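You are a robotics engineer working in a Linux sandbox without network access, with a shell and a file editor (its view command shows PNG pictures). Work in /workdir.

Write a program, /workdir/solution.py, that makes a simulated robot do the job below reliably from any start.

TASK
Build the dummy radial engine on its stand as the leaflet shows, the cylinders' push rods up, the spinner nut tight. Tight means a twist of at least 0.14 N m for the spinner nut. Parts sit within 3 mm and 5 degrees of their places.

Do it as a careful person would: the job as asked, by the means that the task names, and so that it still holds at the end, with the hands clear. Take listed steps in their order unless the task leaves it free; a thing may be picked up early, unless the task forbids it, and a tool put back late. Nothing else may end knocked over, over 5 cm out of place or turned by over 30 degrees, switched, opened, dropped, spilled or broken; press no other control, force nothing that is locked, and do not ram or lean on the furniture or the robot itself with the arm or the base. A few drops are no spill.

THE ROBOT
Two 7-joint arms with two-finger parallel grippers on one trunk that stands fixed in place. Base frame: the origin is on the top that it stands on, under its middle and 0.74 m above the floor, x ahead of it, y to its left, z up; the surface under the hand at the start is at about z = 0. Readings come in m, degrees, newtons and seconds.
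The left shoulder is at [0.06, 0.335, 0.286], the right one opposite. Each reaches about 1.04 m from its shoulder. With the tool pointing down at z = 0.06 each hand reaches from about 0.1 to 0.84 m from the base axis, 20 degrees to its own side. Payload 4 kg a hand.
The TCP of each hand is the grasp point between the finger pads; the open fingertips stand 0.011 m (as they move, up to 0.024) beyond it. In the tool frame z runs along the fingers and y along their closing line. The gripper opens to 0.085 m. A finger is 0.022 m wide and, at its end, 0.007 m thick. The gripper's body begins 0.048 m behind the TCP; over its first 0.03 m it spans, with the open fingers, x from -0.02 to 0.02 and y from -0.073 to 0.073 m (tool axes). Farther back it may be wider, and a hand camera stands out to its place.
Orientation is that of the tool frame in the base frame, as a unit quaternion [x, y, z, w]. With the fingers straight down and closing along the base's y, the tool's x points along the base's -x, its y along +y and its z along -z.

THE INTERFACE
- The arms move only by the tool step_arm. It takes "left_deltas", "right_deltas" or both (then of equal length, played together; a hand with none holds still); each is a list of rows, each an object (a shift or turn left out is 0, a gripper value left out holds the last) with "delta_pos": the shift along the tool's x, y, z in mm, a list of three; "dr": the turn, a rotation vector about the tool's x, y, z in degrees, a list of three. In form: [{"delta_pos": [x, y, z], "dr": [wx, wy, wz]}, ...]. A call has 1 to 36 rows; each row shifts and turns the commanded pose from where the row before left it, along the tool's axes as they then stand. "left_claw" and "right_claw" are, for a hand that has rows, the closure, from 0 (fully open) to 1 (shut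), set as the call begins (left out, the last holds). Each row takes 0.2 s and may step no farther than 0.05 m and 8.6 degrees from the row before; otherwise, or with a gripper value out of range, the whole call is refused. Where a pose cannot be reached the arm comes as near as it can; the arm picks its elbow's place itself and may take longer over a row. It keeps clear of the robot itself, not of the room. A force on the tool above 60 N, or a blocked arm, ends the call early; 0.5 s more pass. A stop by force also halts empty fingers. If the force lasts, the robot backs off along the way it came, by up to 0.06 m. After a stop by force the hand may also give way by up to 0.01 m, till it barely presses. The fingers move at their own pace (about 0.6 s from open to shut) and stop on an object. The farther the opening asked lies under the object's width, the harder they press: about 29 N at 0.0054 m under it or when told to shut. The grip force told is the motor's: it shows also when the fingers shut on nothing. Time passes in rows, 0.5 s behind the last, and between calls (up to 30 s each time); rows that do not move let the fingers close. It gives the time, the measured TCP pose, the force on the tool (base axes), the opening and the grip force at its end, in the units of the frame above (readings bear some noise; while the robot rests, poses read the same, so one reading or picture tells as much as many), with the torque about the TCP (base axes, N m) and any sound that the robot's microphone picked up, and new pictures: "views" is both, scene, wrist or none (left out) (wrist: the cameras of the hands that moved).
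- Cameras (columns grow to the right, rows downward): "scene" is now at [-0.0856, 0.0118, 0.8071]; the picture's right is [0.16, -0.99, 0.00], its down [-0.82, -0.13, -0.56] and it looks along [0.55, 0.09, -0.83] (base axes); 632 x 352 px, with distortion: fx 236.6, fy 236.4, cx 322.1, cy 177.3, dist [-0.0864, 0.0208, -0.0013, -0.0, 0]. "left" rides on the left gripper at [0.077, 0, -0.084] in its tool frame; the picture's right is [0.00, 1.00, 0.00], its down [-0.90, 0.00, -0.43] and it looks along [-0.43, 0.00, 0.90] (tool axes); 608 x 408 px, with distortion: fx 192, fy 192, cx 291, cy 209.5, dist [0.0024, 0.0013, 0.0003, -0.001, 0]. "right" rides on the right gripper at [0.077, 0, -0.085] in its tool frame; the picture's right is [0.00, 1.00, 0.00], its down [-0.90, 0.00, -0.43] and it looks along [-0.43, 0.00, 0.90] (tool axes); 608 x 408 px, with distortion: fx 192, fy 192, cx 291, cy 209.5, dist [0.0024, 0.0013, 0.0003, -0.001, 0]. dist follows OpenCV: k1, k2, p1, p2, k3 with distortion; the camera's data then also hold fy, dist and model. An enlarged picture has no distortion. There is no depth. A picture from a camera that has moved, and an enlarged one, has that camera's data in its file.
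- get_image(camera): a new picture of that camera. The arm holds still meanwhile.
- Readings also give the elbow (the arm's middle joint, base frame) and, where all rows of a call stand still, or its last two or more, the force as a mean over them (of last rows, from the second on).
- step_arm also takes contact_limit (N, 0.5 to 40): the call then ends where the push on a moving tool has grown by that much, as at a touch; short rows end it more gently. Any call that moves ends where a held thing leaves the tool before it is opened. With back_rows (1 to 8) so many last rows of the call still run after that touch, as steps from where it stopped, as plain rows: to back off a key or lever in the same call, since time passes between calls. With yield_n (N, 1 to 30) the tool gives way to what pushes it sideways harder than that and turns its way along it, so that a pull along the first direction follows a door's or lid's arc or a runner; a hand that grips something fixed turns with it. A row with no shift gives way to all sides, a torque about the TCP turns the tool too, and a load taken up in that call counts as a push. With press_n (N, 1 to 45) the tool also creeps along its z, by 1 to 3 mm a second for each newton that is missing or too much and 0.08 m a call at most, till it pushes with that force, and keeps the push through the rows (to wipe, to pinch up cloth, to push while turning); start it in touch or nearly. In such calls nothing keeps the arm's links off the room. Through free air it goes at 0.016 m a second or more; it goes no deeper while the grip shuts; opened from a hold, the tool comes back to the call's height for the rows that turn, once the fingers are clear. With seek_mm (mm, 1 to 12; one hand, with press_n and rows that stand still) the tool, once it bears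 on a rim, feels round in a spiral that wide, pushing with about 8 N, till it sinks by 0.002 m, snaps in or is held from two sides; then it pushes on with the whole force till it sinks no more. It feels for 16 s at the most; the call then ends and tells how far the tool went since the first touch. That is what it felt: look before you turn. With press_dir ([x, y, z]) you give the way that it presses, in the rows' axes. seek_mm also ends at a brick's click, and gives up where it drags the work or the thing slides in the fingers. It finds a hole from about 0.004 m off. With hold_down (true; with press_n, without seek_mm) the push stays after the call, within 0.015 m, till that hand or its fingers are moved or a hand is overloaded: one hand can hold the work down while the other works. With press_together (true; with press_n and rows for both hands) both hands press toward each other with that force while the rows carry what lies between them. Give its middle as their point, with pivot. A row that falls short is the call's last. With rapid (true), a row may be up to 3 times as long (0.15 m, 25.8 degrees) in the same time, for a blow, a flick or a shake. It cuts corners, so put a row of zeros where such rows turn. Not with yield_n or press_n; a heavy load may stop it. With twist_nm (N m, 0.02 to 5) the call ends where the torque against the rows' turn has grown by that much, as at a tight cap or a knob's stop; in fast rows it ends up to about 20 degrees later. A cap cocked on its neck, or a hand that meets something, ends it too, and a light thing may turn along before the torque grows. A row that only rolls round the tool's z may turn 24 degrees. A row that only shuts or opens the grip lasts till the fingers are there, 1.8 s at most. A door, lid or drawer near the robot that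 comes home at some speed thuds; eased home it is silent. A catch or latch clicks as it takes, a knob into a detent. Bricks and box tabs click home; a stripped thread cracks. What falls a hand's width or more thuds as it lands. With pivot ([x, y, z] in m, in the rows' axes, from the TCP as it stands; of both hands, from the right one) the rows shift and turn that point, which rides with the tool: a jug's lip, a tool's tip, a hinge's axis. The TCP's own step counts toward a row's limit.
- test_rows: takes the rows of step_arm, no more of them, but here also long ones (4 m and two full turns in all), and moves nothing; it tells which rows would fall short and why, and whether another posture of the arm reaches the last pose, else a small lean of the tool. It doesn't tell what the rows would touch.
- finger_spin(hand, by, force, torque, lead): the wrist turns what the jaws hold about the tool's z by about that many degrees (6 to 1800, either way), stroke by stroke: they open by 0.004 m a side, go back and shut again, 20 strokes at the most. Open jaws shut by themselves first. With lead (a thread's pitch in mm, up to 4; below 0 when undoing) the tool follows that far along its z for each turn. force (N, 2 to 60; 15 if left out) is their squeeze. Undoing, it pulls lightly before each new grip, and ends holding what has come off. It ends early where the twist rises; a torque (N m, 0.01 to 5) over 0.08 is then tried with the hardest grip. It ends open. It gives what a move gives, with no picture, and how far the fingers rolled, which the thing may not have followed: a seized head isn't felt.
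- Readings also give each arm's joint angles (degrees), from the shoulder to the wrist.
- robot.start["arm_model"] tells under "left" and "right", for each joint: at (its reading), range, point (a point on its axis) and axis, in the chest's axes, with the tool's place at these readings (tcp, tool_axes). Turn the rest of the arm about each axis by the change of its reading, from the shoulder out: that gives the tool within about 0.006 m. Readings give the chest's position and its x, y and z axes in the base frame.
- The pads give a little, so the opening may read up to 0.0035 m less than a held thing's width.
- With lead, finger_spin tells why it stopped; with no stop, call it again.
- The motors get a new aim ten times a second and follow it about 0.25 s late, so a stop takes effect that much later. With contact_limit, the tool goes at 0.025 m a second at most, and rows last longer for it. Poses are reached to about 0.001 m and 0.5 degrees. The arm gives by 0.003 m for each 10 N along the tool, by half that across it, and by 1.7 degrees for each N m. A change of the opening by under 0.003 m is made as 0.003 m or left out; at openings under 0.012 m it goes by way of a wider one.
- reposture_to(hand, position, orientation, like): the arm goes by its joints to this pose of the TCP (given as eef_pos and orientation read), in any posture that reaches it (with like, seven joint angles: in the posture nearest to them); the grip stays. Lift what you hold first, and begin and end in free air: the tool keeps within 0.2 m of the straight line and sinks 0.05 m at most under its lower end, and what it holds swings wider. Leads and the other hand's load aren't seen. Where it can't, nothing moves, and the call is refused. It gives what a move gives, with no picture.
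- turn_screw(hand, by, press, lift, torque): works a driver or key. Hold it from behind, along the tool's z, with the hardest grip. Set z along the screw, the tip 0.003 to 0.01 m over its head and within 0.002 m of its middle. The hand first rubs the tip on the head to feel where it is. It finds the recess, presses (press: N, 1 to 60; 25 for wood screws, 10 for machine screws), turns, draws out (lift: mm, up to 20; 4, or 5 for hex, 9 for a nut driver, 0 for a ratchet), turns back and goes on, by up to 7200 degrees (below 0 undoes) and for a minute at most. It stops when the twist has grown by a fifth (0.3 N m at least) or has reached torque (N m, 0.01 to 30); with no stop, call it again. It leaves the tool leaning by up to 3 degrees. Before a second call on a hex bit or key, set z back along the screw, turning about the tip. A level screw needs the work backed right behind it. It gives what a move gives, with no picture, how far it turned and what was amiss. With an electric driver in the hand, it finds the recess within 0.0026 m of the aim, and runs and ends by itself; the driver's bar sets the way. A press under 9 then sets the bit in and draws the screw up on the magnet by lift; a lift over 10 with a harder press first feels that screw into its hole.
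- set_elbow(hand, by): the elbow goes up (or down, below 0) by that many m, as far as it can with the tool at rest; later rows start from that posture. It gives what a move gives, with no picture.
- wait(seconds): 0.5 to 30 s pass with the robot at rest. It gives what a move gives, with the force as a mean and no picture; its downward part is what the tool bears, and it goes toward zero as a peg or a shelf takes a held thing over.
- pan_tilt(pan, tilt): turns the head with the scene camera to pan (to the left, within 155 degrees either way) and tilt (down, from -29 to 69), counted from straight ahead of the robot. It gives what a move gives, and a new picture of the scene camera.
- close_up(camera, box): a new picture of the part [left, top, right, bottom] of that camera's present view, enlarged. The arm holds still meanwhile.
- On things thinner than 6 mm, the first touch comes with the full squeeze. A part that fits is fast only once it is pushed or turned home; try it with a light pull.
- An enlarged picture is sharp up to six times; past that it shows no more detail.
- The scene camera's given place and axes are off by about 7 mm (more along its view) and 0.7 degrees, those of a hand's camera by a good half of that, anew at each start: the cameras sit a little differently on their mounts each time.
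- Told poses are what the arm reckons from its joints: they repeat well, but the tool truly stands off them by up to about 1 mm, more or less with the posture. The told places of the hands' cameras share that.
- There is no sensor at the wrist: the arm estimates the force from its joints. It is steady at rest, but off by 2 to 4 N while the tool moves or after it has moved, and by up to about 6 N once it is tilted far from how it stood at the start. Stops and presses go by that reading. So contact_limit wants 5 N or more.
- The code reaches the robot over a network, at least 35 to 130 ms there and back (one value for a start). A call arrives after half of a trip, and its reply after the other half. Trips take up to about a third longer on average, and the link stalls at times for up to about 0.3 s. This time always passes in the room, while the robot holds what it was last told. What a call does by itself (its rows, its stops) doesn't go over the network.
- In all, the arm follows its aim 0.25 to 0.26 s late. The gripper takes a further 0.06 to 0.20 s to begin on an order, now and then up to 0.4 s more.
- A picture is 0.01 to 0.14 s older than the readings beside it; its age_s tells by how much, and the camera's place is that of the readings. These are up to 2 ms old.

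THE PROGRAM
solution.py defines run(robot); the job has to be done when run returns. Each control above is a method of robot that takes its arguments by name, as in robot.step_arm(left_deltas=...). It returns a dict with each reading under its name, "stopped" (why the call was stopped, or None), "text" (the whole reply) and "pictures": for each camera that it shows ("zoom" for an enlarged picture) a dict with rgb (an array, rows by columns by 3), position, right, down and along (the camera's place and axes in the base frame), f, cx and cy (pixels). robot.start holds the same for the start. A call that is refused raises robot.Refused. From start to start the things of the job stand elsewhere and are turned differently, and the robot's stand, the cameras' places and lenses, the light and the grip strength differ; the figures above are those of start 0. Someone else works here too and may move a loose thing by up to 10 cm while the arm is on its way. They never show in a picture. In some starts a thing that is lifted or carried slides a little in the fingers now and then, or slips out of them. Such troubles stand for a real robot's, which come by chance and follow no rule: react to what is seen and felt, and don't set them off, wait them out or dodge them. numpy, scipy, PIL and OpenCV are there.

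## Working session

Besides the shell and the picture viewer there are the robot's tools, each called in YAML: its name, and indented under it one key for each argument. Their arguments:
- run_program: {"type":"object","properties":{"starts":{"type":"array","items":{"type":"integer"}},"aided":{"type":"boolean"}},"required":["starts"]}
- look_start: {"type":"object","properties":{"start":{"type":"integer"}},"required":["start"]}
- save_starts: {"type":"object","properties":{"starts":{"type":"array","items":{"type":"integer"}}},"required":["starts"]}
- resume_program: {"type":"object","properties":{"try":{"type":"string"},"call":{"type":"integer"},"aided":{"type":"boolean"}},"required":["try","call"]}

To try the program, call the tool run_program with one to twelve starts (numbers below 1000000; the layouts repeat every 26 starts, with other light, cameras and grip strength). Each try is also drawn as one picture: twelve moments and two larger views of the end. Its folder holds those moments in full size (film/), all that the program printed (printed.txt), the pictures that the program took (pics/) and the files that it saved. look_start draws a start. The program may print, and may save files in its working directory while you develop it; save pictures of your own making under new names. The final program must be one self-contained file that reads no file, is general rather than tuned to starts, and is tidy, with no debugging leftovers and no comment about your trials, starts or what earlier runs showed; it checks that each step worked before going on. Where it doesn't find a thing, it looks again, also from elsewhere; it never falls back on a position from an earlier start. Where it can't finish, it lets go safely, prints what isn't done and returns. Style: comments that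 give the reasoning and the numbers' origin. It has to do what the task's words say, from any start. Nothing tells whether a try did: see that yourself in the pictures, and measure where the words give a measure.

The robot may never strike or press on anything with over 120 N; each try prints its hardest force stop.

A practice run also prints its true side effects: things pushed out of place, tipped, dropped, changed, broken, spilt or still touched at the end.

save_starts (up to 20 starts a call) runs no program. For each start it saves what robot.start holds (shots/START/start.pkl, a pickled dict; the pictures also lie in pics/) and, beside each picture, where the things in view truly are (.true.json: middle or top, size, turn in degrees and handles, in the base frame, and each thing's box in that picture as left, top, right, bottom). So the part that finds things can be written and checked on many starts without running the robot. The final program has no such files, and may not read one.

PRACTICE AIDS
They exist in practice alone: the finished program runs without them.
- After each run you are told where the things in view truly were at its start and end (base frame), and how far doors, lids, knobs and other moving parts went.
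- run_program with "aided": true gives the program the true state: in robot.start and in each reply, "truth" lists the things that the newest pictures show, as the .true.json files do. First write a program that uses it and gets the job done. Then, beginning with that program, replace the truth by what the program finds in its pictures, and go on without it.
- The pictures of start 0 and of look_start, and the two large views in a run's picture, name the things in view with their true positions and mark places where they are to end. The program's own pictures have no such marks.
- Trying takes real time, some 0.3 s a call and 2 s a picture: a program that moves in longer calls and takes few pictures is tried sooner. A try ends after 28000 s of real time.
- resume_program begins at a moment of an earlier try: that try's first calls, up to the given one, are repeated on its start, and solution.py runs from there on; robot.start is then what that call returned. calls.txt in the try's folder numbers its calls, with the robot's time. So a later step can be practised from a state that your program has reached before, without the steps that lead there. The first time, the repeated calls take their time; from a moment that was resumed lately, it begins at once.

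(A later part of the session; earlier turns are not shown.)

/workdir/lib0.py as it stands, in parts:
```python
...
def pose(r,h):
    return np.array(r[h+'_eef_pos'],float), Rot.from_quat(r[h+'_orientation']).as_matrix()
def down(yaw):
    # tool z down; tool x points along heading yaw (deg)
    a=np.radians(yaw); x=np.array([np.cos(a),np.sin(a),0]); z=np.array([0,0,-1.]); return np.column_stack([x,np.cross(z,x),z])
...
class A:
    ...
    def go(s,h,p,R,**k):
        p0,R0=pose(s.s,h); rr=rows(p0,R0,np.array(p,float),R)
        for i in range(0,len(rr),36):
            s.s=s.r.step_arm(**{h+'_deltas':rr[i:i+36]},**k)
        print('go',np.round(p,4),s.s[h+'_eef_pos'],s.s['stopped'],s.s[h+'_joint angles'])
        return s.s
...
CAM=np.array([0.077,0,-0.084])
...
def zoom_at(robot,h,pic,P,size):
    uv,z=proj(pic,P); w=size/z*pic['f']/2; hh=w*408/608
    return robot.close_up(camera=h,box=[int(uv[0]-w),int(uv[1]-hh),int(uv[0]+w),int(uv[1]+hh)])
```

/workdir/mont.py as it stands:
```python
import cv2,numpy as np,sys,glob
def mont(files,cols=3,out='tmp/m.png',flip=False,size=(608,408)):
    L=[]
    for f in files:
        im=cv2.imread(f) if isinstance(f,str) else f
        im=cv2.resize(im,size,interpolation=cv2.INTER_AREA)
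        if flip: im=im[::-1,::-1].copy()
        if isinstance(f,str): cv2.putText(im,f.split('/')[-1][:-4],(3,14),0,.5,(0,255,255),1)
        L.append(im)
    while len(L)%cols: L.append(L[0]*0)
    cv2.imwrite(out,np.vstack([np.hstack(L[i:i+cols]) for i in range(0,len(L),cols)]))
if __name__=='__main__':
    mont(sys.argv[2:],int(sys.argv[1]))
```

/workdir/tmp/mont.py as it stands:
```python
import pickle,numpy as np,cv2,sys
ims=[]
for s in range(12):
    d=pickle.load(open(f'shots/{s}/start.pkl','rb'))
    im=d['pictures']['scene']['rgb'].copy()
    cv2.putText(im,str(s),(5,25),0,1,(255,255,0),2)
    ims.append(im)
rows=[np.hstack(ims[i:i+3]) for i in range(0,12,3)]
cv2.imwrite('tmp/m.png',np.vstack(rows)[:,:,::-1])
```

run_program:
  starts: [1]

```text
start 1: the program ran to its end; ended at 105 s after 27 calls; force stops 0; side effects: none; picture: runs/007_start1/film.png
truly, at the start (base frame, m): finned cylinder middle [0.883, 0.304, 0.015], turned 37.0 degrees; finned cylinder middle [0.575, 0.292, 0.015], turned -74.0 degrees; finned cylinder middle [0.698, 0.323, 0.015], turned -54.0 degrees; finned cylinder middle [0.77, 0.402, 0.015], turned 164.0 degrees; finned cylinder middle [0.577, 0.134, 0.015], turned -45.0 degrees; finned cylinder middle [0.68, 0.118, 0.015], turned -22.0 degrees; finned cylinder middle [0.822, 0.203, 0.015], turned -54.0 degrees; crankcase cover middle [0.281, 0.233, 0.015], turned -178.0 degrees; ignition ring middle [0.306, 0.113, 0.005], turned -147.0 degrees; drive hub middle [0.117, 0.148, 0.006], turned 49.0 degrees; wooden propeller middle [0.373, 0.386, 0.006], turned 16.0 degrees; propeller washer middle [0.183, 0.305, 0.016], turned 171.0 degrees; spinner nut middle [0.614, 0.405, 0.013], turned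 -148.0 degrees; leaflet middle [0.474, -0.072, 0.133], turned -173.0 degrees
truly, at the end (base frame, m): finned cylinder middle [0.883, 0.304, 0.015], turned 37.0 degrees; finned cylinder middle [0.575, 0.292, 0.015], turned -74.0 degrees; finned cylinder middle [0.698, 0.323, 0.015], turned -54.0 degrees; finned cylinder middle [0.77, 0.402, 0.015], turned 164.0 degrees; finned cylinder middle [0.577, 0.134, 0.015], turned -45.0 degrees; finned cylinder middle [0.68, 0.118, 0.015], turned -22.0 degrees; finned cylinder middle [0.822, 0.203, 0.015], turned -54.0 degrees; crankcase cover middle [0.281, 0.233, 0.015], turned -178.0 degrees; ignition ring middle [0.306, 0.113, 0.005], turned -147.0 degrees; drive hub middle [0.117, 0.148, 0.006], turned 49.0 degrees; wooden propeller middle [0.373, 0.386, 0.006], turned 16.0 degrees; propeller washer middle [0.183, 0.305, 0.016], turned 171.0 degrees; spinner nut middle [0.614, 0.405, 0.013], turned -148.0 degrees; leaflet middle [0.474, -0.072, 0.133], turned -173.0 degrees; washer peg middle [0.183, 0.305, 0.011], turned 171.0 degrees
.3095] [0.4368, 0.3289, 0.3092] None 3.5
rep [0, 10, 0, 95, 90, -75, 0] [-3.0, 10.0, -3.6, 94.9, 90.6, -74.2, -0.2] [0.5141 0.0301 0.5979] [0.5138, 0.0301, 0.5977] None 8.2
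rep [0, 10, 0, 95, 170, -75, 0] [2.9, 9.9, 3.8, 95.1, 169.0, -75.2, 1.1] [0.438  0.2775 0.3139] [0.4379, 0.2776, 0.3142] None 4.8
rep [0, 10, 0, 95, 0, 75, 0] [0.3, 10.0, 0.4, 94.9, -0.3, 75.1, 0.4] [0.4367 0.3285 0.3095] [0.4368, 0.3283, 0.3097] None 11.2
rep [0, 10, 0, 95, 0, 110, 0] [0.3, 9.8, 0.4, 95.2, 0.0, 109.8, 0.1] [0.2592 0.3285 0.3655] [0.2589, 0.3285, 0.3649] None 2.5
rep [20, 10, 0, 110, 0, 110, 0] [19.6, 9.8, -0.6, 110.0, -0.1, 109.9, -0.3] [0.1612 0.2916 0.3442] [0.1608, 0.2913, 0.344] None 1.8
rep [20, 0, 0, 100, -50, 110, 0] [18.4, -0.1, -1.7, 99.8, -49.9, 110.0, -0.4] [0.1459 0.0603 0.4868] [0.1458, 0.0603, 0.4873] None 3.4
rep [20, 0, 0, 90, 50, 110, 0] [16.8, 0.0, -3.2, 89.8, 49.9, 109.9, 0.2] [0.3317 0.4668 0.5195] [0.3321, 0.4667, 0.5193] None 5.9
rep [20, 0, 0, 90, 0, 90, 0] [16.2, 0.1, -3.9, 89.9, -0.1, 90.0, -0.1] [0.3549 0.2211 0.3973] [0.3545, 0.2205, 0.3969] None 3.4
go [0.5 0.3 0.2] [0.5012, 0.301, 0.2009] None [8.9, 24.2, 7.4, 96.3, -3.3, 60.1, -0.6]
   pred [ 6.9 23.9  4.5 96.9 -2.1 59.2 -1.7] 78.1 7
go [0.8 0.3 0.2] [0.762, 0.2994, 0.2009] None [2.8, 70.8, 18.2, 2.7, -18.0, 106.2, -54.4]
   pred [362.9  73.6 302.    2.3  58.4 106.5 -65.2] 81.6 8
go [0.6 0.1 0.4] [0.6012, 0.0995, 0.4003] None [22.8, 45.5, -0.9, 20.3, 0.8, 113.9, 76.6]
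   pred [ 2.290e+01  4.550e+01  1.000e-01  2.040e+01 -0.000e+00  1.141e+02
  7.710e+01] 86.3 20
go [0.4  0.25 0.25] [0.3999, 0.2501, 0.2515] None [3.3, 9.9, -11.4, 106.7, 2.2, 63.9, 134.5]
   pred [  4.3   9.8 -10.1 107.1   1.9  63.3 134.8] 89.5 8
go [0.35 0.4  0.2 ] [0.3493, 0.4002, 0.1993] None [-5.2, 7.0, 9.9, 121.3, -1.7, 52.2, 45.9]
   pred [ -4.4   6.8  10.5 121.5  -1.6  51.9  45.8] 93.1 15
go [0.3  0.15 0.2 ] [0.2988, 0.1499, 0.1995] None [78.0, 8.0, 46.7, 122.4, -7.5, 52.2, -76.7]
   pred [ 31.1   7.4  -6.1 120.7   1.   51.9 -87.8] 96.7 10
go [0.3  0.15 0.2 ] [0.3001, 0.1504, 0.1999] None [91.4, 10.8, 63.5, 122.4, -11.6, 53.2, -161.5]
   pred [  90.9   10.7   63.2  122.4  -12.    53.3 -160.9] 99.7 12
go [0.7  0.35 0.2 ] [0.7, 0.35, 0.1971] None [13.5, 55.5, 46.4, 47.0, -36.7, 88.5, -121.3]
   pred [  13.9   55.5   47.6   47.2  -37.5   88.7 -121.1] 102.7 12
go [0.4  0.25 0.2 ] [0.3999, 0.2486, 0.2004] None [59.8, 18.9, 60.1, 114.7, -19.9, 57.0, -130.4]
   pred [  59.7   19.2   60.1  114.6  -19.8   57.2 -130. ] 105.1 8
```

```bash
cd /workdir; head -c 1500 runs/007_start1/printed.txt; python3 -c "
from mont import *
f=sorted(glob.glob('runs/007_start1/pics/*left.png'))
mont(f[1:],2,flip=True)
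"; cat runs/007_start1/pics/*left.json
```

```text
rep [20, 16, 40, 75, -13, 94, -150] [19.7, 16.0, 39.5, 74.9, -12.9, 94.0, -150.2] [0.4726 0.3717 0.3933] [0.4732, 0.3715, 0.3935] None 1.4
t: 1.4
left_eef_pos: [0.4732, 0.3715, 0.3935]
left_orientation: [0.103, 0.994, -0.027, -0.001]
left_ft_force: [-2.5, 0.7, 1.0]
left_ft_torque: [-0.09, -0.2, 0.02]
left_gripper_width: 0.085
left_gripper_force: 0.1
left_joint angles: [19.7, 16.0, 39.5, 74.9, -12.9, 94.0, -150.2]
left_elbow: [0.1749, 0.2961, 0.6888]
right_eef_pos: [0.3756, -0.0199, 0.3405]
right_orientation: [0.0, 1.0, 0.0, 0.0]
right_ft_force: [-0.3, 0.1, -0.4]
right_ft_torque: [-0.02, -0.04, -0.01]
right_gripper_width: 0.085
right_gripper_force: 0.1
right_joint angles: [43.6, 18.1, -1.0, 78.5, 0.3, 83.5, 135.4]
right_elbow: [0.1581, -0.2441, 0.686]
chest position: [-0.0002, 0.0, 0.2857]
chest axes: [[1.0, 0.0, 0.0], [0.0, 1.0, 0.0], [0.0, 0.0, 1.0]]
head pan, tilt: [26.7, 56.6]
rep [-10, 16, 10, 75, -13, 94, -150] [-8.9, 16.0, 11.5, 75.1, -13.3, 93.9, -149.7] [0.467  0.3946 0.3822] [0.4671, 0.3951, 0.3817] None 2.0
rep [-10, 16, 10, 75, -13, 94, 150] [-12.0, 15.9, 7.1, 74.9, -12.3, 93.9, 149.1] [0.467  0.3946 0.3822] [0.4668, 0.3945, 0.3825] None 15.8
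rep [-10, 16, 10, 75, -13, 94, 0] [-9.7, 15.9, 10.6, 75.1, -13.3, 93.9, 0.6] [0.467  0.3946 0.3822] [0.467, 0.395, 0.3824] None 8.3
rep [60, -16, 60, 95, -13, 94, 0] [60.2, -16.4, 59.9, 95.1, -12.8, 93.8, -0.6] [0.3185 0.2829 0.4342] [0.3181, 0.2827, 0.4342] None 3.9
rep [0, 10, 0, 95, 0, 75, 0] [1.0, 9.9, 1.3, 95.1, -0.3, 74.{"position": [0.3769, 0.444, 0.4856], "right": [0.0014, 1.0, -0.0006], "down": [0.9017, -0.001, 0.4323], "along": [0.4323, -0.001, -0.9017], "f": 192.0, "cx": 291.0, "cy": 209.5, "fy": 192.0, "dist": [0.0024, 0.0013, 0.0003, -0.001, 0], "model": "radial", "age_s": 0.051}{"position": [0.3707, 0.3282, 0.3898], "right": [-0.0011, -1.0, 0.0017], "down": [-0.496, 0.0021, 0.8683], "along": [-0.8683, 0.0002, -0.496], "f": 192.0, "cx": 291.0, "cy": 209.5, "fy": 192.0, "dist": [0.0024, 0.0013, 0.0003, -0.001, 0], "model": "radial", "age_s": 0.049}{"position": [0.2689, 0.2521, 0.3393], "right": [-0.342, -0.9397, 0.0001], "down": [-0.2417, 0.088, 0.9663], "along": [-0.9081, 0.3304, -0.2573], "f": 192.0, "cx": 291.0, "cy": 209.5, "fy": 192.0, "dist": [0.0024, 0.0013, 0.0003, -0.001, 0], "model": "radial", "age_s": 0.039}{"position": [0.2593, 0.0626, 0.5029], "right": [-0.0966, -0.6512, 0.7528], "down": [-0.3896, 0.7207, 0.5735], "along": [-0.916, -0.2379, -0.3233], "f": 192.0, "cx": 291.0, "cy": 209.5, "fy": 192.0, "dist": [0.0024, 0.0013, 0.0003, -0.001, 0], "model": "radial", "age_s": 0.028}{"position": [0.4136, 0.3934, 0.5529], "right": [-0.2212, -0.6068, -0.7635], "down": [-0.8472, -0.2683, 0.4586], "along": [-0.4831, 0.7483, -0.4546], "f": 192.0, "cx": 291.0, "cy": 209.5, "fy": 192.0, "dist": [0.0024, 0.0013, 0.0003, -0.001, 0], "model": "radial", "age_s": 0.037}
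```

View /workdir/tmp/m.png

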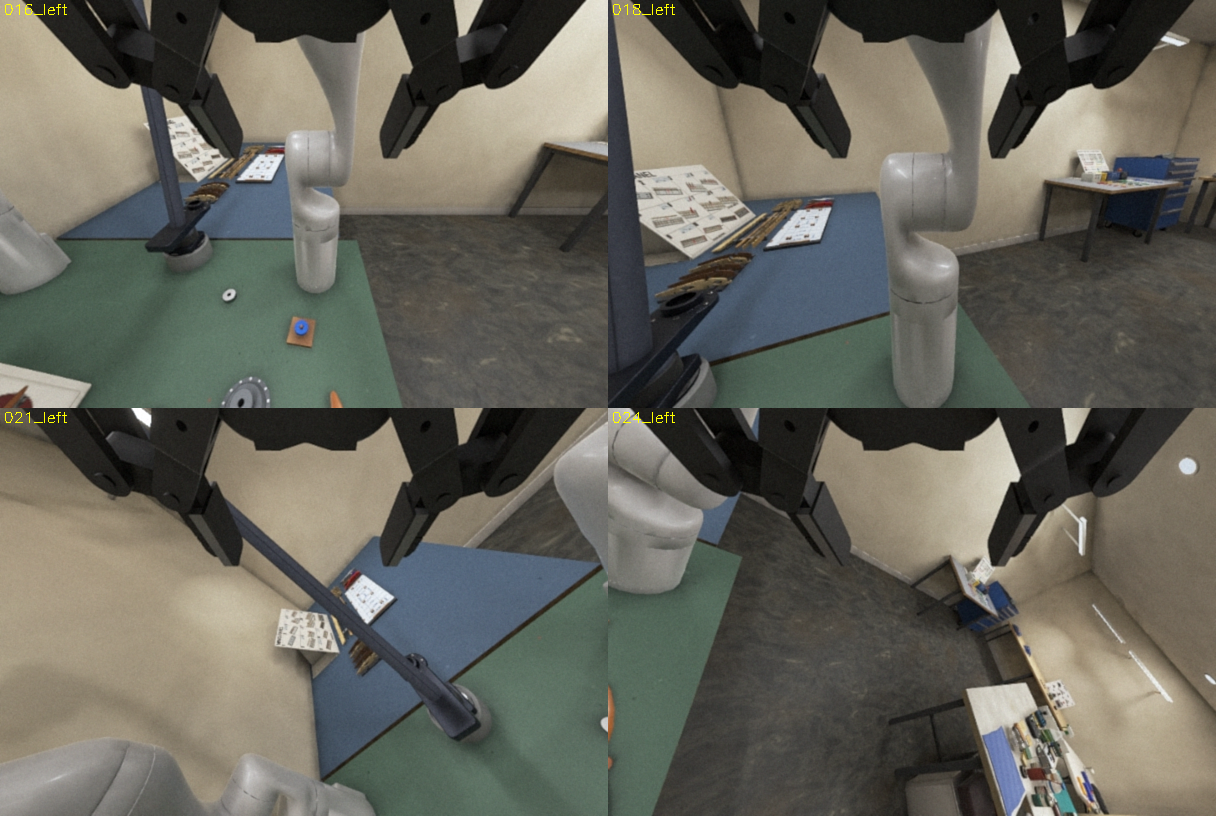

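```bash
cd /workdir; cat > pt.py <<'E'
import json,numpy as np,cv2
np.set_printoptions(precision=4,suppress=True,linewidth=150)
def load(f):
    d=json.load(open(f+'.json'))
    d={k:(np.array(v) if isinstance(v,list) else v) for k,v in d.items()}
    d['rgb']=cv2.imread(f+'.png')[:,:,::-1].copy()
    return d
def ray(p,u,v):
    d=p['along']+p['right']*(u-p['cx'])/p['f']+p['down']*(v-p['cy'])/p['f']
    return p['position'],d/np.linalg.norm(d)
def tri(*rs):
    A=sum(np.eye(3)-np.outer(d,d) for o,d in rs);b=sum((np.eye(3)-np.outer(d,d))@o for o,d in rs)
    P=np.linalg.solve(A,b);return P,max(np.linalg.norm(np.cross(P-o,d)) for o,d in rs)
def plane(r,k,val):
    o,d=r;return o+d*(val-o[k])/d[k]
E
python3 -c "
from pt import *
a=load('runs/007_start1/pics/016_left');b=load('runs/007_start1/pics/021_left')
for uv in [(178,222),(150,90),(160,250),(208,205),(188,268),(188,235)]: print(plane(ray(a,607-uv[0],407-uv[1]),1,0))
for uv in [(445,292),(240,107),(470,325)]: print(plane(ray(b,607-uv[0],407-uv[1]),1,0))
D='runs/005_start1/pics/'
t=load(D+'016_zoom');s=load(D+'020_zoom');t2=load(D+'015_zoom');s2=load(D+'019_zoom');print(t['rgb'].shape,s['rgb'].shape,t['f'],s['f'])
def R(p,x,y):
    h,w=p['rgb'].shape[:2];return ray(p,w-(x%912)*w/912-.5,h-(y%612)*h/612-.5)
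P={}
for n,u,v in [('out',(1331,524),(1339,810)),('in',(1331,478),(1339,793)),('outR',(1578,407),(1543,779)),('outL',(1085,405),(1132,777)),('farL',(1025,143),(1107,688))]:
    P[n]=tri(R(t,*u),R(s,*v));print(n,P[n])
print('foot',plane(R(s,1339,965),1,P['out'][0][1]), 'sill',plane(R(s,1398,918),1,P['out'][0][1]-.004))
z=plane(R(s,1339,965),1,P['out'][0][1])[2]
for uv in [(154,270),(729,270),(442,556)]: print(plane(R(t2,*uv),2,z))
l=load(D+'017_left');l2=load(D+'014_left')
"

```

```text
[0.0028 0.     0.1133]
[-0.0654  0.      0.3866]
[0.0745 0.     0.0942]
[-0.1251  0.      0.0811]
[ 0.0328  0.     -0.0104]
[-0.0093  0.      0.0628]
[-0.0068  0.      0.0543]
[-0.1974  0.      0.6012]
[0.0724 0.     0.0812]
(410, 608, 3) (410, 608, 3) 1024.2 1042.5
out (array([0.4541, 0.2431, 0.0696]), np.float64(0.00022445911236659624))
in (array([0.4541, 0.2374, 0.0696]), np.float64(0.00019571177379380737))
outR (array([0.4239, 0.2286, 0.0681]), np.float64(0.0002510581749029779))
outL (array([0.4846, 0.2284, 0.0682]), np.float64(0.0002965539937252857))
farL (array([0.492 , 0.1959, 0.0697]), np.float64(8.636056763836504e-05))
foot [0.4541 0.2431 0.0453] sill [0.4453 0.2391 0.051 ]
[0.5462 0.2043 0.0453]
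[0.3622 0.2042 0.0453]
[0.4537 0.2965 0.0453]
```

```bash
cd /workdir; cat > vis0.py <<'E'
import numpy as np, cv2
from scipy.spatial import ConvexHull
from scipy.spatial.transform import Rotation as Rot
MM=1e-3
def frame(pos=(0,0,0), rot=None):
    T=np.eye(4); T[:3,3]=pos
    if rot is not None: T[:3,:3]=rot
    return T
def about(axis,deg): return frame(rot=Rot.from_euler(axis,deg,degrees=True).as_matrix())
def apply(T,P): return np.asarray(P)@T[:3,:3].T+T[:3,3]
def nudge(v): return frame(v[:3],Rot.from_rotvec(v[3:]).as_matrix())
inv=np.linalg.inv
def box(x,y,z): return np.array([[a,b,c] for a in x for b in y for c in z])*MM
def lathe(*profile,n=48):
    a=np.arange(n)*2*np.pi/n
    return np.vstack([np.column_stack([r*np.cos(a),r*np.sin(a),np.full(n,z)]) for r,z in profile])*MM
class Shape:
    def __init__(self,solids,circles=(),step=1.5*MM):
        self.solids=solids; self.planes=[]; rows=[]
        for k,P in enumerate(solids):
            hull=ConvexHull(P); eq=hull.equations
            self.planes.append(np.unique(eq.round(7),axis=0))
            for i,(tri,near) in enumerate(zip(hull.simplices,hull.neighbors)):
                for c,j in enumerate(near):
                    if i<j and eq[i,:3]@eq[j,:3]<0.9999:
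                        a,b=P[np.delete(tri,c)]; L=np.linalg.norm(b-a); n=max(1,round(L/step))
                        rows+=[np.r_[a+(b-a)*(m+.5)/n,(b-a)/L,eq[i,:3],eq[j,:3],k] for m in range(n)]
        rows=np.array(rows); keep=np.ones(len(rows),bool)
        for k,E in enumerate(self.planes):
            keep&=(rows[:,12]==k)|((rows[:,:3]@E[:,:3].T+E[:,3]).max(1)>2e-5)
        rows=[rows[keep,:12]]
        for r,z,side in circles:
            P=lathe((r,z),n=max(16,int(2*np.pi*r*MM/step))); out=P*[1,1,0]/(r*MM); up=np.tile([0,0,side],(len(P),1))
            rows.append(np.hstack([P,np.cross(up,out),up,up*0]))
        self.pts,self.tan,self.n1,self.n2=np.split(np.vstack(rows),4,1)
    def hides(self,eye,P):
        hidden=np.zeros(len(P),bool); d=P-eye; end=1-3e-4/np.linalg.norm(d,axis=1)
        for E in self.planes:
            rate=d@E[:,:3].T; t=-(E[:,:3]@eye+E[:,3]+3e-5)/np.where(rate==0,1e-12,rate)
            hidden|=np.where(rate<0,t,0).max(1)<np.minimum(np.where(rate>=0,t,1).min(1),end)
        return hidden
    def seen(self,eye):
        f1,f2=((eye-self.pts)*self.n1).sum(1)>0,((eye-self.pts)*self.n2).sum(1)>0
        crease=(self.n1*self.n2).sum(1)<0.85
        k=np.flatnonzero((f1!=f2)|(f1&crease))
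        k=k[~self.hides(eye,self.pts[k])]
        return self.pts[k],self.tan[k]
class View:
    def __init__(self,pic):
        self.rgb=pic['rgb']; self.f=pic['f']; self.c=np.array([pic['cx'],pic['cy']])
        self.told=frame(pic['position'],Rot.from_matrix(np.column_stack([pic['right'],pic['down'],pic['along']])).as_matrix())
        self.T=self.told
        self.soft=cv2.GaussianBlur(np.sqrt(self.rgb.astype(np.float32)*255),(0,0),1.0)
    def project(self,P,T=None):
        Q=apply(inv(self.T if T is None else T),P); return Q[...,:2]/Q[...,2:]*self.f+self.c
    def edges(self,shape,T,reach):
        P,tan=shape.seen(apply(inv(T),self.T[:3,3]))
        uv=self.project(apply(T,P)); d=self.project(apply(T,P+tan*1e-4))-uv
        n=np.column_stack([-d[:,1],d[:,0]]); n/=np.linalg.norm(n,axis=1)[:,None]+1e-12
        h,w=self.rgb.shape[:2]
        ok=(uv>reach).all(1)&(uv<[w-1-reach,h-1-reach]).all(1)
        P,uv,n=P[ok],uv[ok],n[ok]
        s=np.arange(-reach-1,reach+1.01,.5); t=n[:,::-1]*[1,-1]
        prof=0
        for k in (-2,0,2):
            xy=(uv[:,None]+n[:,None]*s[:,None]+k*t[:,None]).astype(np.float32)
            prof=prof+cv2.remap(self.soft,xy[...,0],xy[...,1],cv2.INTER_LINEAR)/3
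        g=np.linalg.norm(prof[:,2:]-prof[:,:-2],axis=2); s=s[1:-1]
        peak=(g[:,1:-1]>=g[:,:-2])&(g[:,1:-1]>g[:,2:])&(g[:,1:-1]>2.0)
        score=peak*np.sqrt(g[:,1:-1])*np.exp(-(s[1:-1]/reach)**2)
        k=score.argmax(1)+1; i=np.arange(len(k)); a,b,c=g[i,k-1],g[i,k],g[i,k+1]
        off=s[k]+.25*(a-c)/np.minimum(a-2*b+c,-1e-6)
        found=score.max(1)>0
        return P[found],(uv+n*off[:,None])[found],n[found],len(P)
E
cat > shapes0.py <<'E'
from vis0 import *
def stand(p):
    ai,ao,H,w,c,sill,rs,top,rt,ht,Rp=p
    k=np.tan(np.pi/7); S=[]
    for i in range(7):
        T=about('z',i*360/7)
        for sg in (1,-1):
            S.append(apply(T,np.array([[r,sg*t,z] for r in (ai,ao) for t,z in ((w,0),(w,H-c),(w+c,H),(r*k,H),(r*k,0))])*MM))
        S.append(apply(T,box((ai,ao),(-w,w),(0,sill))))
    S.append(lathe((rs,0),(rs,top-ht),(rt,top),n=24)); S.append(lathe((Rp,-4),(Rp,0),n=96))
    return Shape(S)
STAND=[30,35,24,7,1.5,6,4,90,2.8,2.5,92]
E
cat > ov.py <<'E'
from vis0 import *
def overlay(v,items,scale=1):
    im=np.ascontiguousarray(v.rgb[:,:,::-1]); im=cv2.convertScaleAbs(im,alpha=1.4)
    if scale!=1: im=cv2.resize(im,None,fx=scale,fy=scale,interpolation=cv2.INTER_CUBIC)
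    for sh,T in items:
        P,_=sh.seen(apply(inv(T),v.T[:3,3]))
        for u in v.project(apply(T,P)):
            if np.abs(u).max()<3000: cv2.circle(im,tuple(np.round(((u+.5)*scale-.5)*16).astype(int).tolist()),14,(0,255,255),-1,cv2.LINE_AA,4)
    return im
E
python3 -c "
from pt import *;from shapes0 import *;from ov import *;from mont import mont
D='runs/005_start1/pics/'
sh=stand(STAND);T=frame([.4542,.2045,.0453])@about('z',-90)
V=[View(load(D+n)) for n in ('016_zoom','020_zoom','015_zoom','019_zoom')]
l=load(D+'017_left');import cv2
mont([overlay(v,[(sh,T)],1.5) for v in V[:2]]+[overlay(View(load(n)),[(sh,T)],1.5) for n in (D+'017_left','runs/004_start1/pics/009_zoom')],2,size=(912,612))
"

```

```text
(no output)
```

View /workdir/tmp/m.png

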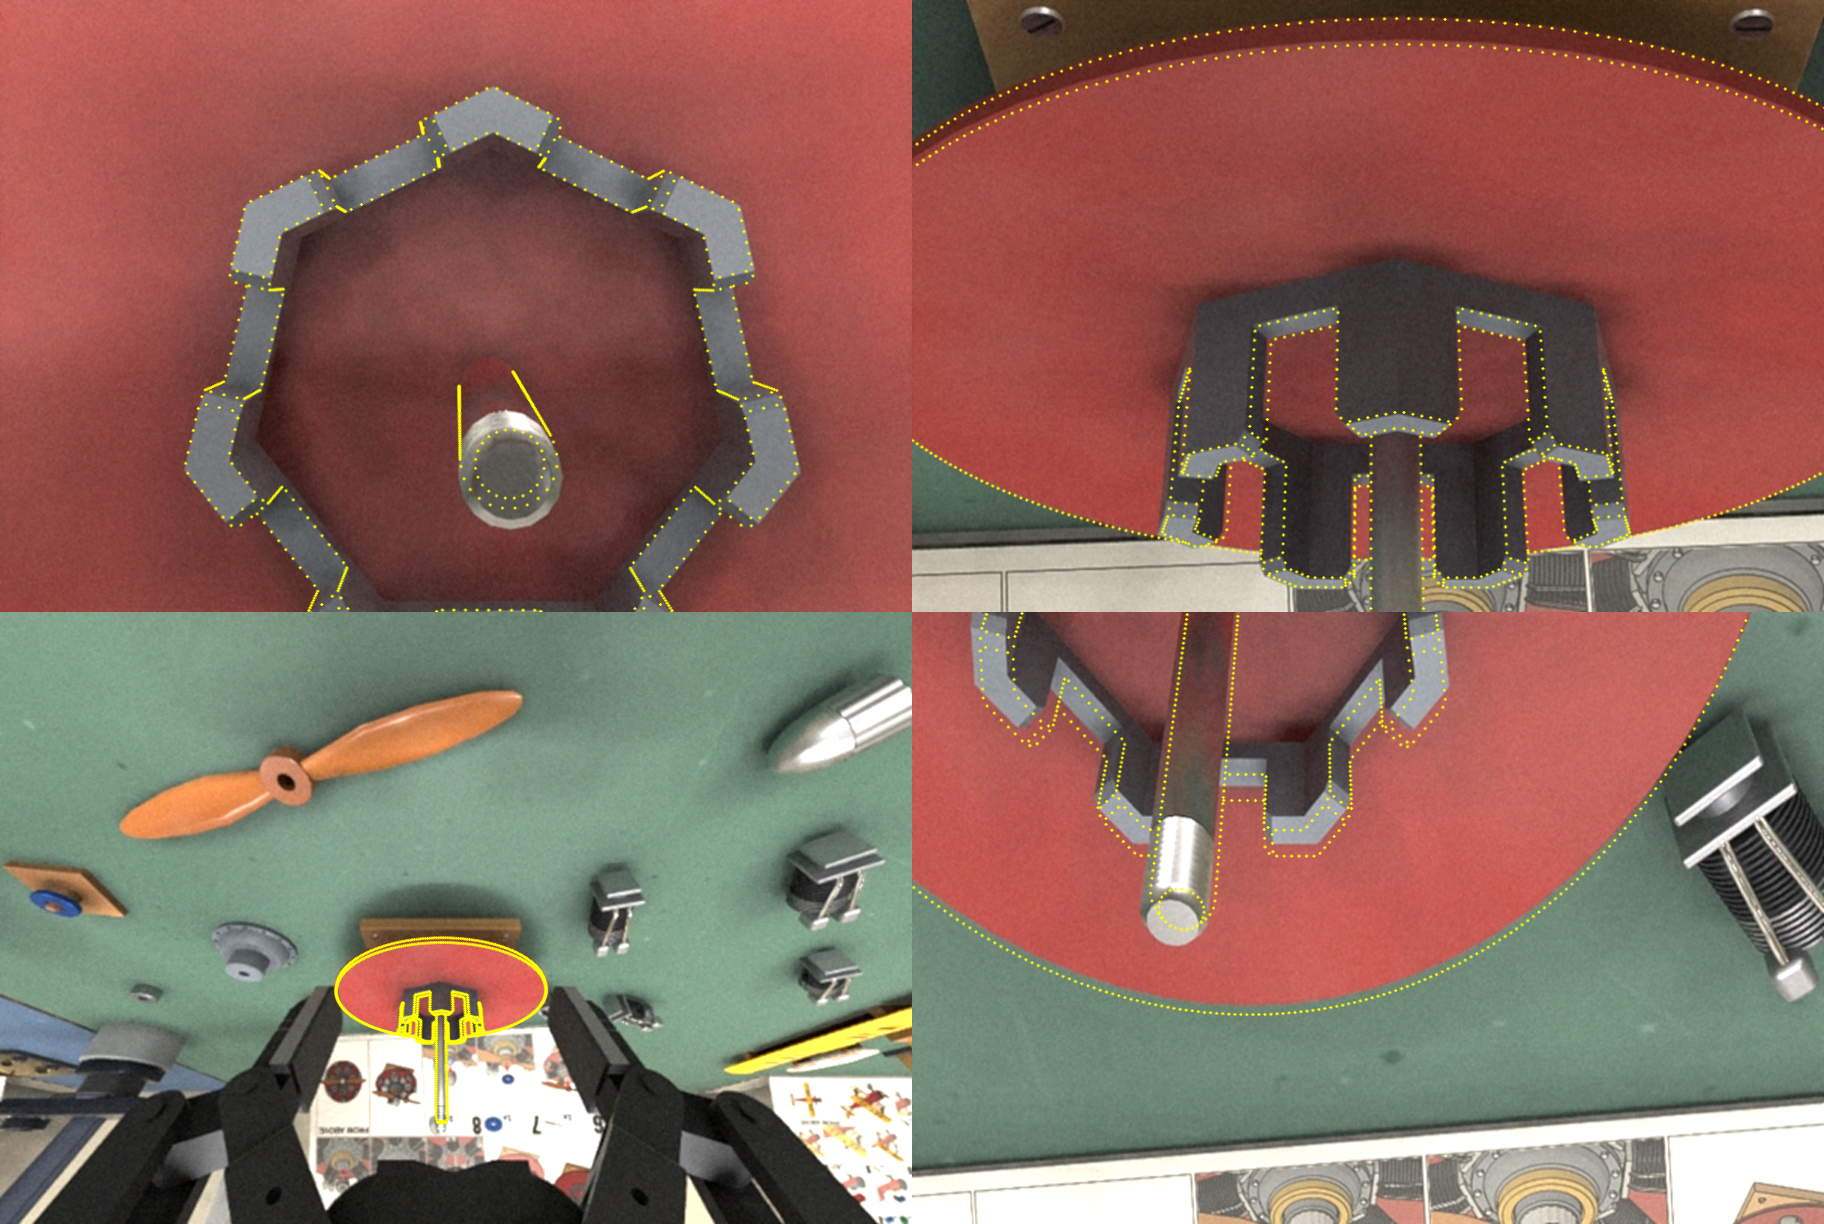

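```bash
cd /workdir; cat >> lib0.py <<'E'
import pickle
def campic(s,h):
    p,R=pose(s,h)
    return dict(position=p+R@CAM,right=R@[0,1,0],down=R@[-.9026,0,-.4305],along=R@[-.4305,0,.9026],f=192,cx=291,cy=209.5)
LOG=[]
def snap(a,h,P,size,tag):
    pic=zoom_at(a.r,h,campic(a.s,h),P,size)['pictures']['zoom']
    LOG.append(dict(tag=tag,pic=pic,s={k:v for k,v in a.s.items() if k not in('pictures','text')}))
    return pic
def dump(): pickle.dump(LOG,open('log.pkl','wb'))
def aim(P,dist,yaw,tilt,off=17):
    # target seen 'off' deg from tool axis at distance dist
    R=down(yaw)@Rot.from_euler('y',-tilt,degrees=True).as_matrix()
    d=np.array([-np.sin(np.radians(off)),0,np.cos(np.radians(off))])*dist
    return np.array(P)-R@(CAM+d),R
E
cat lib0.py > solution.py; cat >> solution.py <<'E'
def run(robot):
    a=A(robot); h='left'
    S=np.array([0.4542,0.2045,0.075])
    for yaw,tilt,d in ((170,0,.2),(125,0,.2),(80,0,.2),(80,25,.2),(35,0,.2),(35,-30,.2),(-10,0,.2),(-10,25,.2),(-60,0,.2),(-110,0,.2),(-110,-20,.3),(-50,0,.3),(20,0,.3),(90,0,.3)):
        a.go(h,*aim(S,d,yaw,tilt)); snap(a,h,S+[0,0,.02],0.2,'stand')
    P=np.array([0.575,0.292,0.015])
    for yaw,tilt,d in ((106,0,.16),(106,30,.16),(16,0,.16),(16,50,.17),(60,35,.16),(-74,0,.16),(-74,-30,.16),(16,-25,.16)):
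        a.go(h,*aim(P,d,yaw,tilt)); snap(a,h,P,0.115,'cyl')
    for n,P in (('nut',[0.614,0.405,0.013]),('prop',[0.373,0.386,0.006])):
        for yaw,tilt in ((30,0),(90,30),(120,-15)):
            a.go(h,*aim(P,.16,yaw,tilt)); snap(a,h,P,0.1,n)
        if n=='prop': snap(a,h,P,0.3,n)
    a.go(h,[.37,.3,.22],down(90))
    P=[0.281,0.233,0.015]
    for yaw,tilt in ((90,0),(60,-20),(30,25)):
        a.go(h,*aim(P,.17,yaw,tilt)); snap(a,h,P,0.13,'cover')
        snap(a,h,[0.306,0.113,0.005],0.15,'ring');snap(a,h,[0.183,0.305,0.012],0.15,'washer');snap(a,h,[0.117,0.148,0.006],0.17,'hub')
    a.go(h,[.37,.3,.25],down(90))
    for k in range(8):
        a.go(h,[.45,.3,.25] if k<3 else [.4505,.3,.25] if k<6 else [.4495,.3,.25],down(90))
    for c in (0,.3,.5,.6,.7,.8,1):
        a.s=robot.step_arm(left_deltas=[{}],left_claw=c); print(c,a.s['left_gripper_width'],a.s['t'])
        p,R=pose(a.s,h); snap(a,h,p+R@[0,0,.01],0.12,'fing')
    dump()
E
```

```text
(no output)
```

run_program:
  starts: [1]

```text
start 1: the program ran to its end; ended at 88 s after 96 calls; force stops 0; side effects: none; picture: runs/008_start1/film.png
truly, at the start (base frame, m): finned cylinder middle [0.883, 0.304, 0.015], turned 37.0 degrees; finned cylinder middle [0.575, 0.292, 0.015], turned -74.0 degrees; finned cylinder middle [0.698, 0.323, 0.015], turned -54.0 degrees; finned cylinder middle [0.77, 0.402, 0.015], turned 164.0 degrees; finned cylinder middle [0.577, 0.134, 0.015], turned -45.0 degrees; finned cylinder middle [0.68, 0.118, 0.015], turned -22.0 degrees; finned cylinder middle [0.822, 0.203, 0.015], turned -54.0 degrees; crankcase cover middle [0.281, 0.233, 0.015], turned -178.0 degrees; ignition ring middle [0.306, 0.113, 0.005], turned -147.0 degrees; drive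 hub middle [0.117, 0.148, 0.006], turned 49.0 degrees; wooden propeller middle [0.373, 0.386, 0.006], turned 16.0 degrees; propeller washer middle [0.183, 0.305, 0.016], turned 171.0 degrees; spinner nut middle [0.614, 0.405, 0.013], turned -148.0 degrees; leaflet middle [0.474, -0.072, 0.133], turned -173.0 degrees
truly, at the end (base frame, m): finned cylinder middle [0.883, 0.304, 0.015], turned 37.0 degrees; finned cylinder middle [0.575, 0.292, 0.015], turned -74.0 degrees; finned cylinder middle [0.698, 0.323, 0.015], turned -54.0 degrees; finned cylinder middle [0.77, 0.402, 0.015], turned 164.0 degrees; finned cylinder middle [0.577, 0.134, 0.015], turned -45.0 degrees; finned cylinder middle [0.68, 0.118, 0.015], turned -22.0 degrees; finned cylinder middle [0.822, 0.203, 0.015], turned -54.0 degrees; crankcase cover middle [0.281, 0.233, 0.015], turned -178.0 degrees; ignition ring middle [0.306, 0.113, 0.005], turned -147.0 degrees; drive hub middle [0.117, 0.148, 0.006], turned 49.0 degrees; wooden propeller middle [0.373, 0.386, 0.006], turned 16.0 degrees; propeller washer middle [0.183, 0.305, 0.016], turned 171.0 degrees; spinner nut middle [0.639, 0.349, 0.013], turned -138.0 degrees; leaflet middle [0.474, -0.072, 0.133], turned -173.0 degrees; washer peg middle [0.183, 0.305, 0.011], turned 171.0 degrees
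, 47.6, -37.2]
go [0.616  0.3038 0.0864] [0.6006, 0.3003, 0.0865] None [-6.2, 78.5, -27.1, 21.5, 12.9, 117.0, -22.0]
go [0.5824 0.3048 0.0889] [0.5821, 0.3059, 0.0893] None [-23.9, 61.5, -27.4, 62.8, -4.2, 80.5, -53.5]
go [0.5667 0.321  0.084 ] [0.5675, 0.3202, 0.0843] None [-26.6, 51.7, -49.6, 90.2, 44.0, 59.2, 38.3]
go [0.5583 0.3503 0.0597] [0.5583, 0.3504, 0.0599] None [-55.1, 66.4, -64.7, 97.0, 38.3, 44.6, 60.3]
go [0.5206 0.2764 0.0648] [0.5206, 0.2766, 0.0648] None [30.9, 34.4, 22.2, 125.6, -12.1, 0.5, -18.7]
go [0.5878 0.3899 0.082 ] [0.5876, 0.3901, 0.0822] None [-2.2, 43.4, 7.3, 86.2, -6.2, 50.9, -18.5]
go [0.614  0.4133 0.0879] [0.6144, 0.4124, 0.0879] None [-19.2, 54.4, 8.0, 69.4, -34.7, 73.9, -50.4]
go [0.6375 0.3643 0.0718] [0.6376, 0.3654, 0.0724] None [19.0, 57.9, 35.7, 66.2, -17.5, 69.1, -109.2]
go [0.3468 0.3709 0.075 ] [0.347, 0.3709, 0.0754] None [-6.8, 23.0, 2.0, 133.4, -1.9, 23.7, -19.4]
go [0.373  0.3943 0.0809] [0.3729, 0.395, 0.0804] None [-33.6, 35.0, 2.2, 118.6, -33.6, 50.2, -27.3]
go [0.3965 0.3453 0.0648] [0.3965, 0.3451, 0.065] None [40.8, 40.0, 47.6, 119.7, -23.9, 40.9, -99.7]
go [0.37 0.3  0.22] [0.3702, 0.2997, 0.2209] None [48.5, 8.0, 48.8, 117.8, -7.1, 57.2, -85.6]
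go [0.281  0.2057 0.0936] [0.2809, 0.2051, 0.093] None [57.4, 18.8, 35.2, 139.2, -23.7, 27.5, -92.6]
go [0.2547 0.1875 0.0795] [0.2554, 0.1875, 0.0794] None [91.2, 29.2, 43.5, 138.1, -1.7, 27.0, -108.8]
go [0.2883 0.2372 0.0977] [0.289, 0.2368, 0.0982] None [1.1, 28.1, -4.0, 124.4, -16.5, 49.4, -21.5]
go [0.37 0.3  0.25] [0.37, 0.3003, 0.2498] None [14.3, 4.3, 9.5, 113.4, -0.6, 62.3, -94.8]
go [0.45 0.3  0.25] [0.4507, 0.2995, 0.2494] None [12.4, 15.1, 10.3, 100.2, -2.9, 65.6, -90.8]
go [0.45 0.3  0.25] [0.4495, 0.2998, 0.25] None [12.7, 14.4, 10.4, 100.9, -2.6, 64.8, -91.7]
go [0.45 0.3  0.25] [0.4494, 0.2999, 0.2499] None [12.3, 14.3, 10.3, 101.2, -3.0, 64.5, -90.7]
go [0.4505 0.3    0.25  ] [0.4511, 0.3001, 0.2499] None [12.4, 14.9, 10.4, 100.2, -2.9, 65.5, -91.2]
go [0.4505 0.3    0.25  ] [0.4507, 0.2997, 0.2496] None [12.3, 14.4, 10.4, 101.0, -3.1, 64.5, -91.2]
go [0.4505 0.3    0.25  ] [0.4504, 0.3, 0.2505] None [12.6, 14.5, 10.4, 100.7, -2.6, 65.0, -91.1]
go [0.4495 0.3    0.25  ] [0.4492, 0.2998, 0.2503] None [12.7, 14.4, 10.4, 100.9, -2.6, 64.9, -91.7]
go [0.4495 0.3    0.25  ] [0.45, 0.3003, 0.2491] None [12.1, 14.5, 10.4, 100.9, -3.3, 64.7, -90.8]
0 0.085 80.7
0.3 0.0593 81.8
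0.5 0.0425 82.9
0.6 0.0343 84.0
0.7 0.0254 85.1
0.8 0.0172 86.2
1 0.0 87.5
```

```bash
cd /workdir; ls runs/008_start1; cut -c1-90 runs/008_start1/printed.txt | head -34
```

```text
calls.txt
film
film.png
log.pkl
pics
printed.txt
solution.py
go [0.4724 0.2013 0.1823] [0.4722, 0.2012, 0.182] None [45.0, 27.5, 40.1, 101.3, -20.3, 58
go [0.4648 0.1893 0.1823] [0.4651, 0.1898, 0.182] None [39.1, 25.2, 28.5, 101.6, -14.2, 56
go [0.451  0.1863 0.1823] [0.4511, 0.1863, 0.1822] None [32.7, 22.8, 17.5, 103.5, -8.2, 55
go [0.4592 0.2326 0.18  ] [0.4592, 0.2327, 0.1804] None [3.1, 25.8, 10.5, 104.8, -32.7, 61
go [0.439  0.1939 0.1823] [0.4388, 0.1933, 0.1818] None [25.3, 20.9, 7.1, 105.8, -2.8, 53.
go [0.3971 0.1645 0.1586] [0.3969, 0.1648, 0.1584] None [78.3, 22.3, 36.8, 124.8, 28.8, 34
go [0.436  0.2077 0.1823] [0.4363, 0.208, 0.1831] None [9.7, 20.4, -10.9, 106.9, 5.0, 52.9
go [0.4823 0.1995 0.18  ] [0.4819, 0.2, 0.1803] None [10.5, 43.6, -9.6, 71.6, 2.9, 90.1, -
go [0.4449 0.2205 0.1823] [0.4453, 0.2198, 0.1822] None [-1.4, 22.7, -23.4, 105.4, 11.2, 5
go [0.4605 0.2219 0.1823] [0.4604, 0.2216, 0.1815] None [-10.2, 26.7, -35.5, 102.7, 18.3, 
go [0.4745 0.2602 0.2693] [0.4737, 0.2613, 0.2705] None [-32.4, 28.3, -43.7, 88.2, -0.5, 7
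go [0.4611 0.1963 0.2779] [0.4623, 0.1957, 0.2776] None [-1.1, 19.8, -27.0, 90.3, 9.3, 72.
go [0.4643 0.2082 0.2779] [0.4639, 0.2079, 0.2773] None [7.7, 18.0, -12.2, 90.9, 4.0, 71.8
go [0.4542 0.2152 0.2779] [0.4539, 0.2155, 0.2781] None [16.6, 15.3, 0.7, 94.0, -0.1, 70.2
go [0.5833 0.263  0.084 ] [0.5827, 0.2632, 0.0827] None [9.8, 43.1, 4.3, 86.7, -3.6, 50.9,
go [0.5727 0.3    0.0899] [0.5727, 0.2995, 0.0909] None [-27.6, 44.3, -21.2, 97.4, -23.9, 
go [0.546  0.2837 0.084 ] [0.545, 0.2844, 0.084] None [-8.7, 41.2, -22.0, 95.1, 19.3, 47.6
go [0.616  0.3038 0.0864] [0.6006, 0.3003, 0.0865] None [-6.2, 78.5, -27.1, 21.5, 12.9, 11
go [0.5824 0.3048 0.0889] [0.5821, 0.3059, 0.0893] None [-23.9, 61.5, -27.4, 62.8, -4.2, 8
go [0.5667 0.321  0.084 ] [0.5675, 0.3202, 0.0843] None [-26.6, 51.7, -49.6, 90.2, 44.0, 5
go [0.5583 0.3503 0.0597] [0.5583, 0.3504, 0.0599] None [-55.1, 66.4, -64.7, 97.0, 38.3, 4
go [0.5206 0.2764 0.0648] [0.5206, 0.2766, 0.0648] None [30.9, 34.4, 22.2, 125.6, -12.1, 0
go [0.5878 0.3899 0.082 ] [0.5876, 0.3901, 0.0822] None [-2.2, 43.4, 7.3, 86.2, -6.2, 50.9
go [0.614  0.4133 0.0879] [0.6144, 0.4124, 0.0879] None [-19.2, 54.4, 8.0, 69.4, -34.7, 73
go [0.6375 0.3643 0.0718] [0.6376, 0.3654, 0.0724] None [19.0, 57.9, 35.7, 66.2, -17.5, 69
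go [0.3468 0.3709 0.075 ] [0.347, 0.3709, 0.0754] None [-6.8, 23.0, 2.0, 133.4, -1.9, 23.7
go [0.373  0.3943 0.0809] [0.3729, 0.395, 0.0804] None [-33.6, 35.0, 2.2, 118.6, -33.6, 50
go [0.3965 0.3453 0.0648] [0.3965, 0.3451, 0.065] None [40.8, 40.0, 47.6, 119.7, -23.9, 40
go [0.37 0.3  0.22] [0.3702, 0.2997, 0.2209] None [48.5, 8.0, 48.8, 117.8, -7.1, 57.2, -85
go [0.281  0.2057 0.0936] [0.2809, 0.2051, 0.093] None [57.4, 18.8, 35.2, 139.2, -23.7, 27
go [0.2547 0.1875 0.0795] [0.2554, 0.1875, 0.0794] None [91.2, 29.2, 43.5, 138.1, -1.7, 27
go [0.2883 0.2372 0.0977] [0.289, 0.2368, 0.0982] None [1.1, 28.1, -4.0, 124.4, -16.5, 49.
go [0.37 0.3  0.25] [0.37, 0.3003, 0.2498] None [14.3, 4.3, 9.5, 113.4, -0.6, 62.3, -94.8]
go [0.45 0.3  0.25] [0.4507, 0.2995, 0.2494] None [12.4, 15.1, 10.3, 100.2, -2.9, 65.6, -9
```

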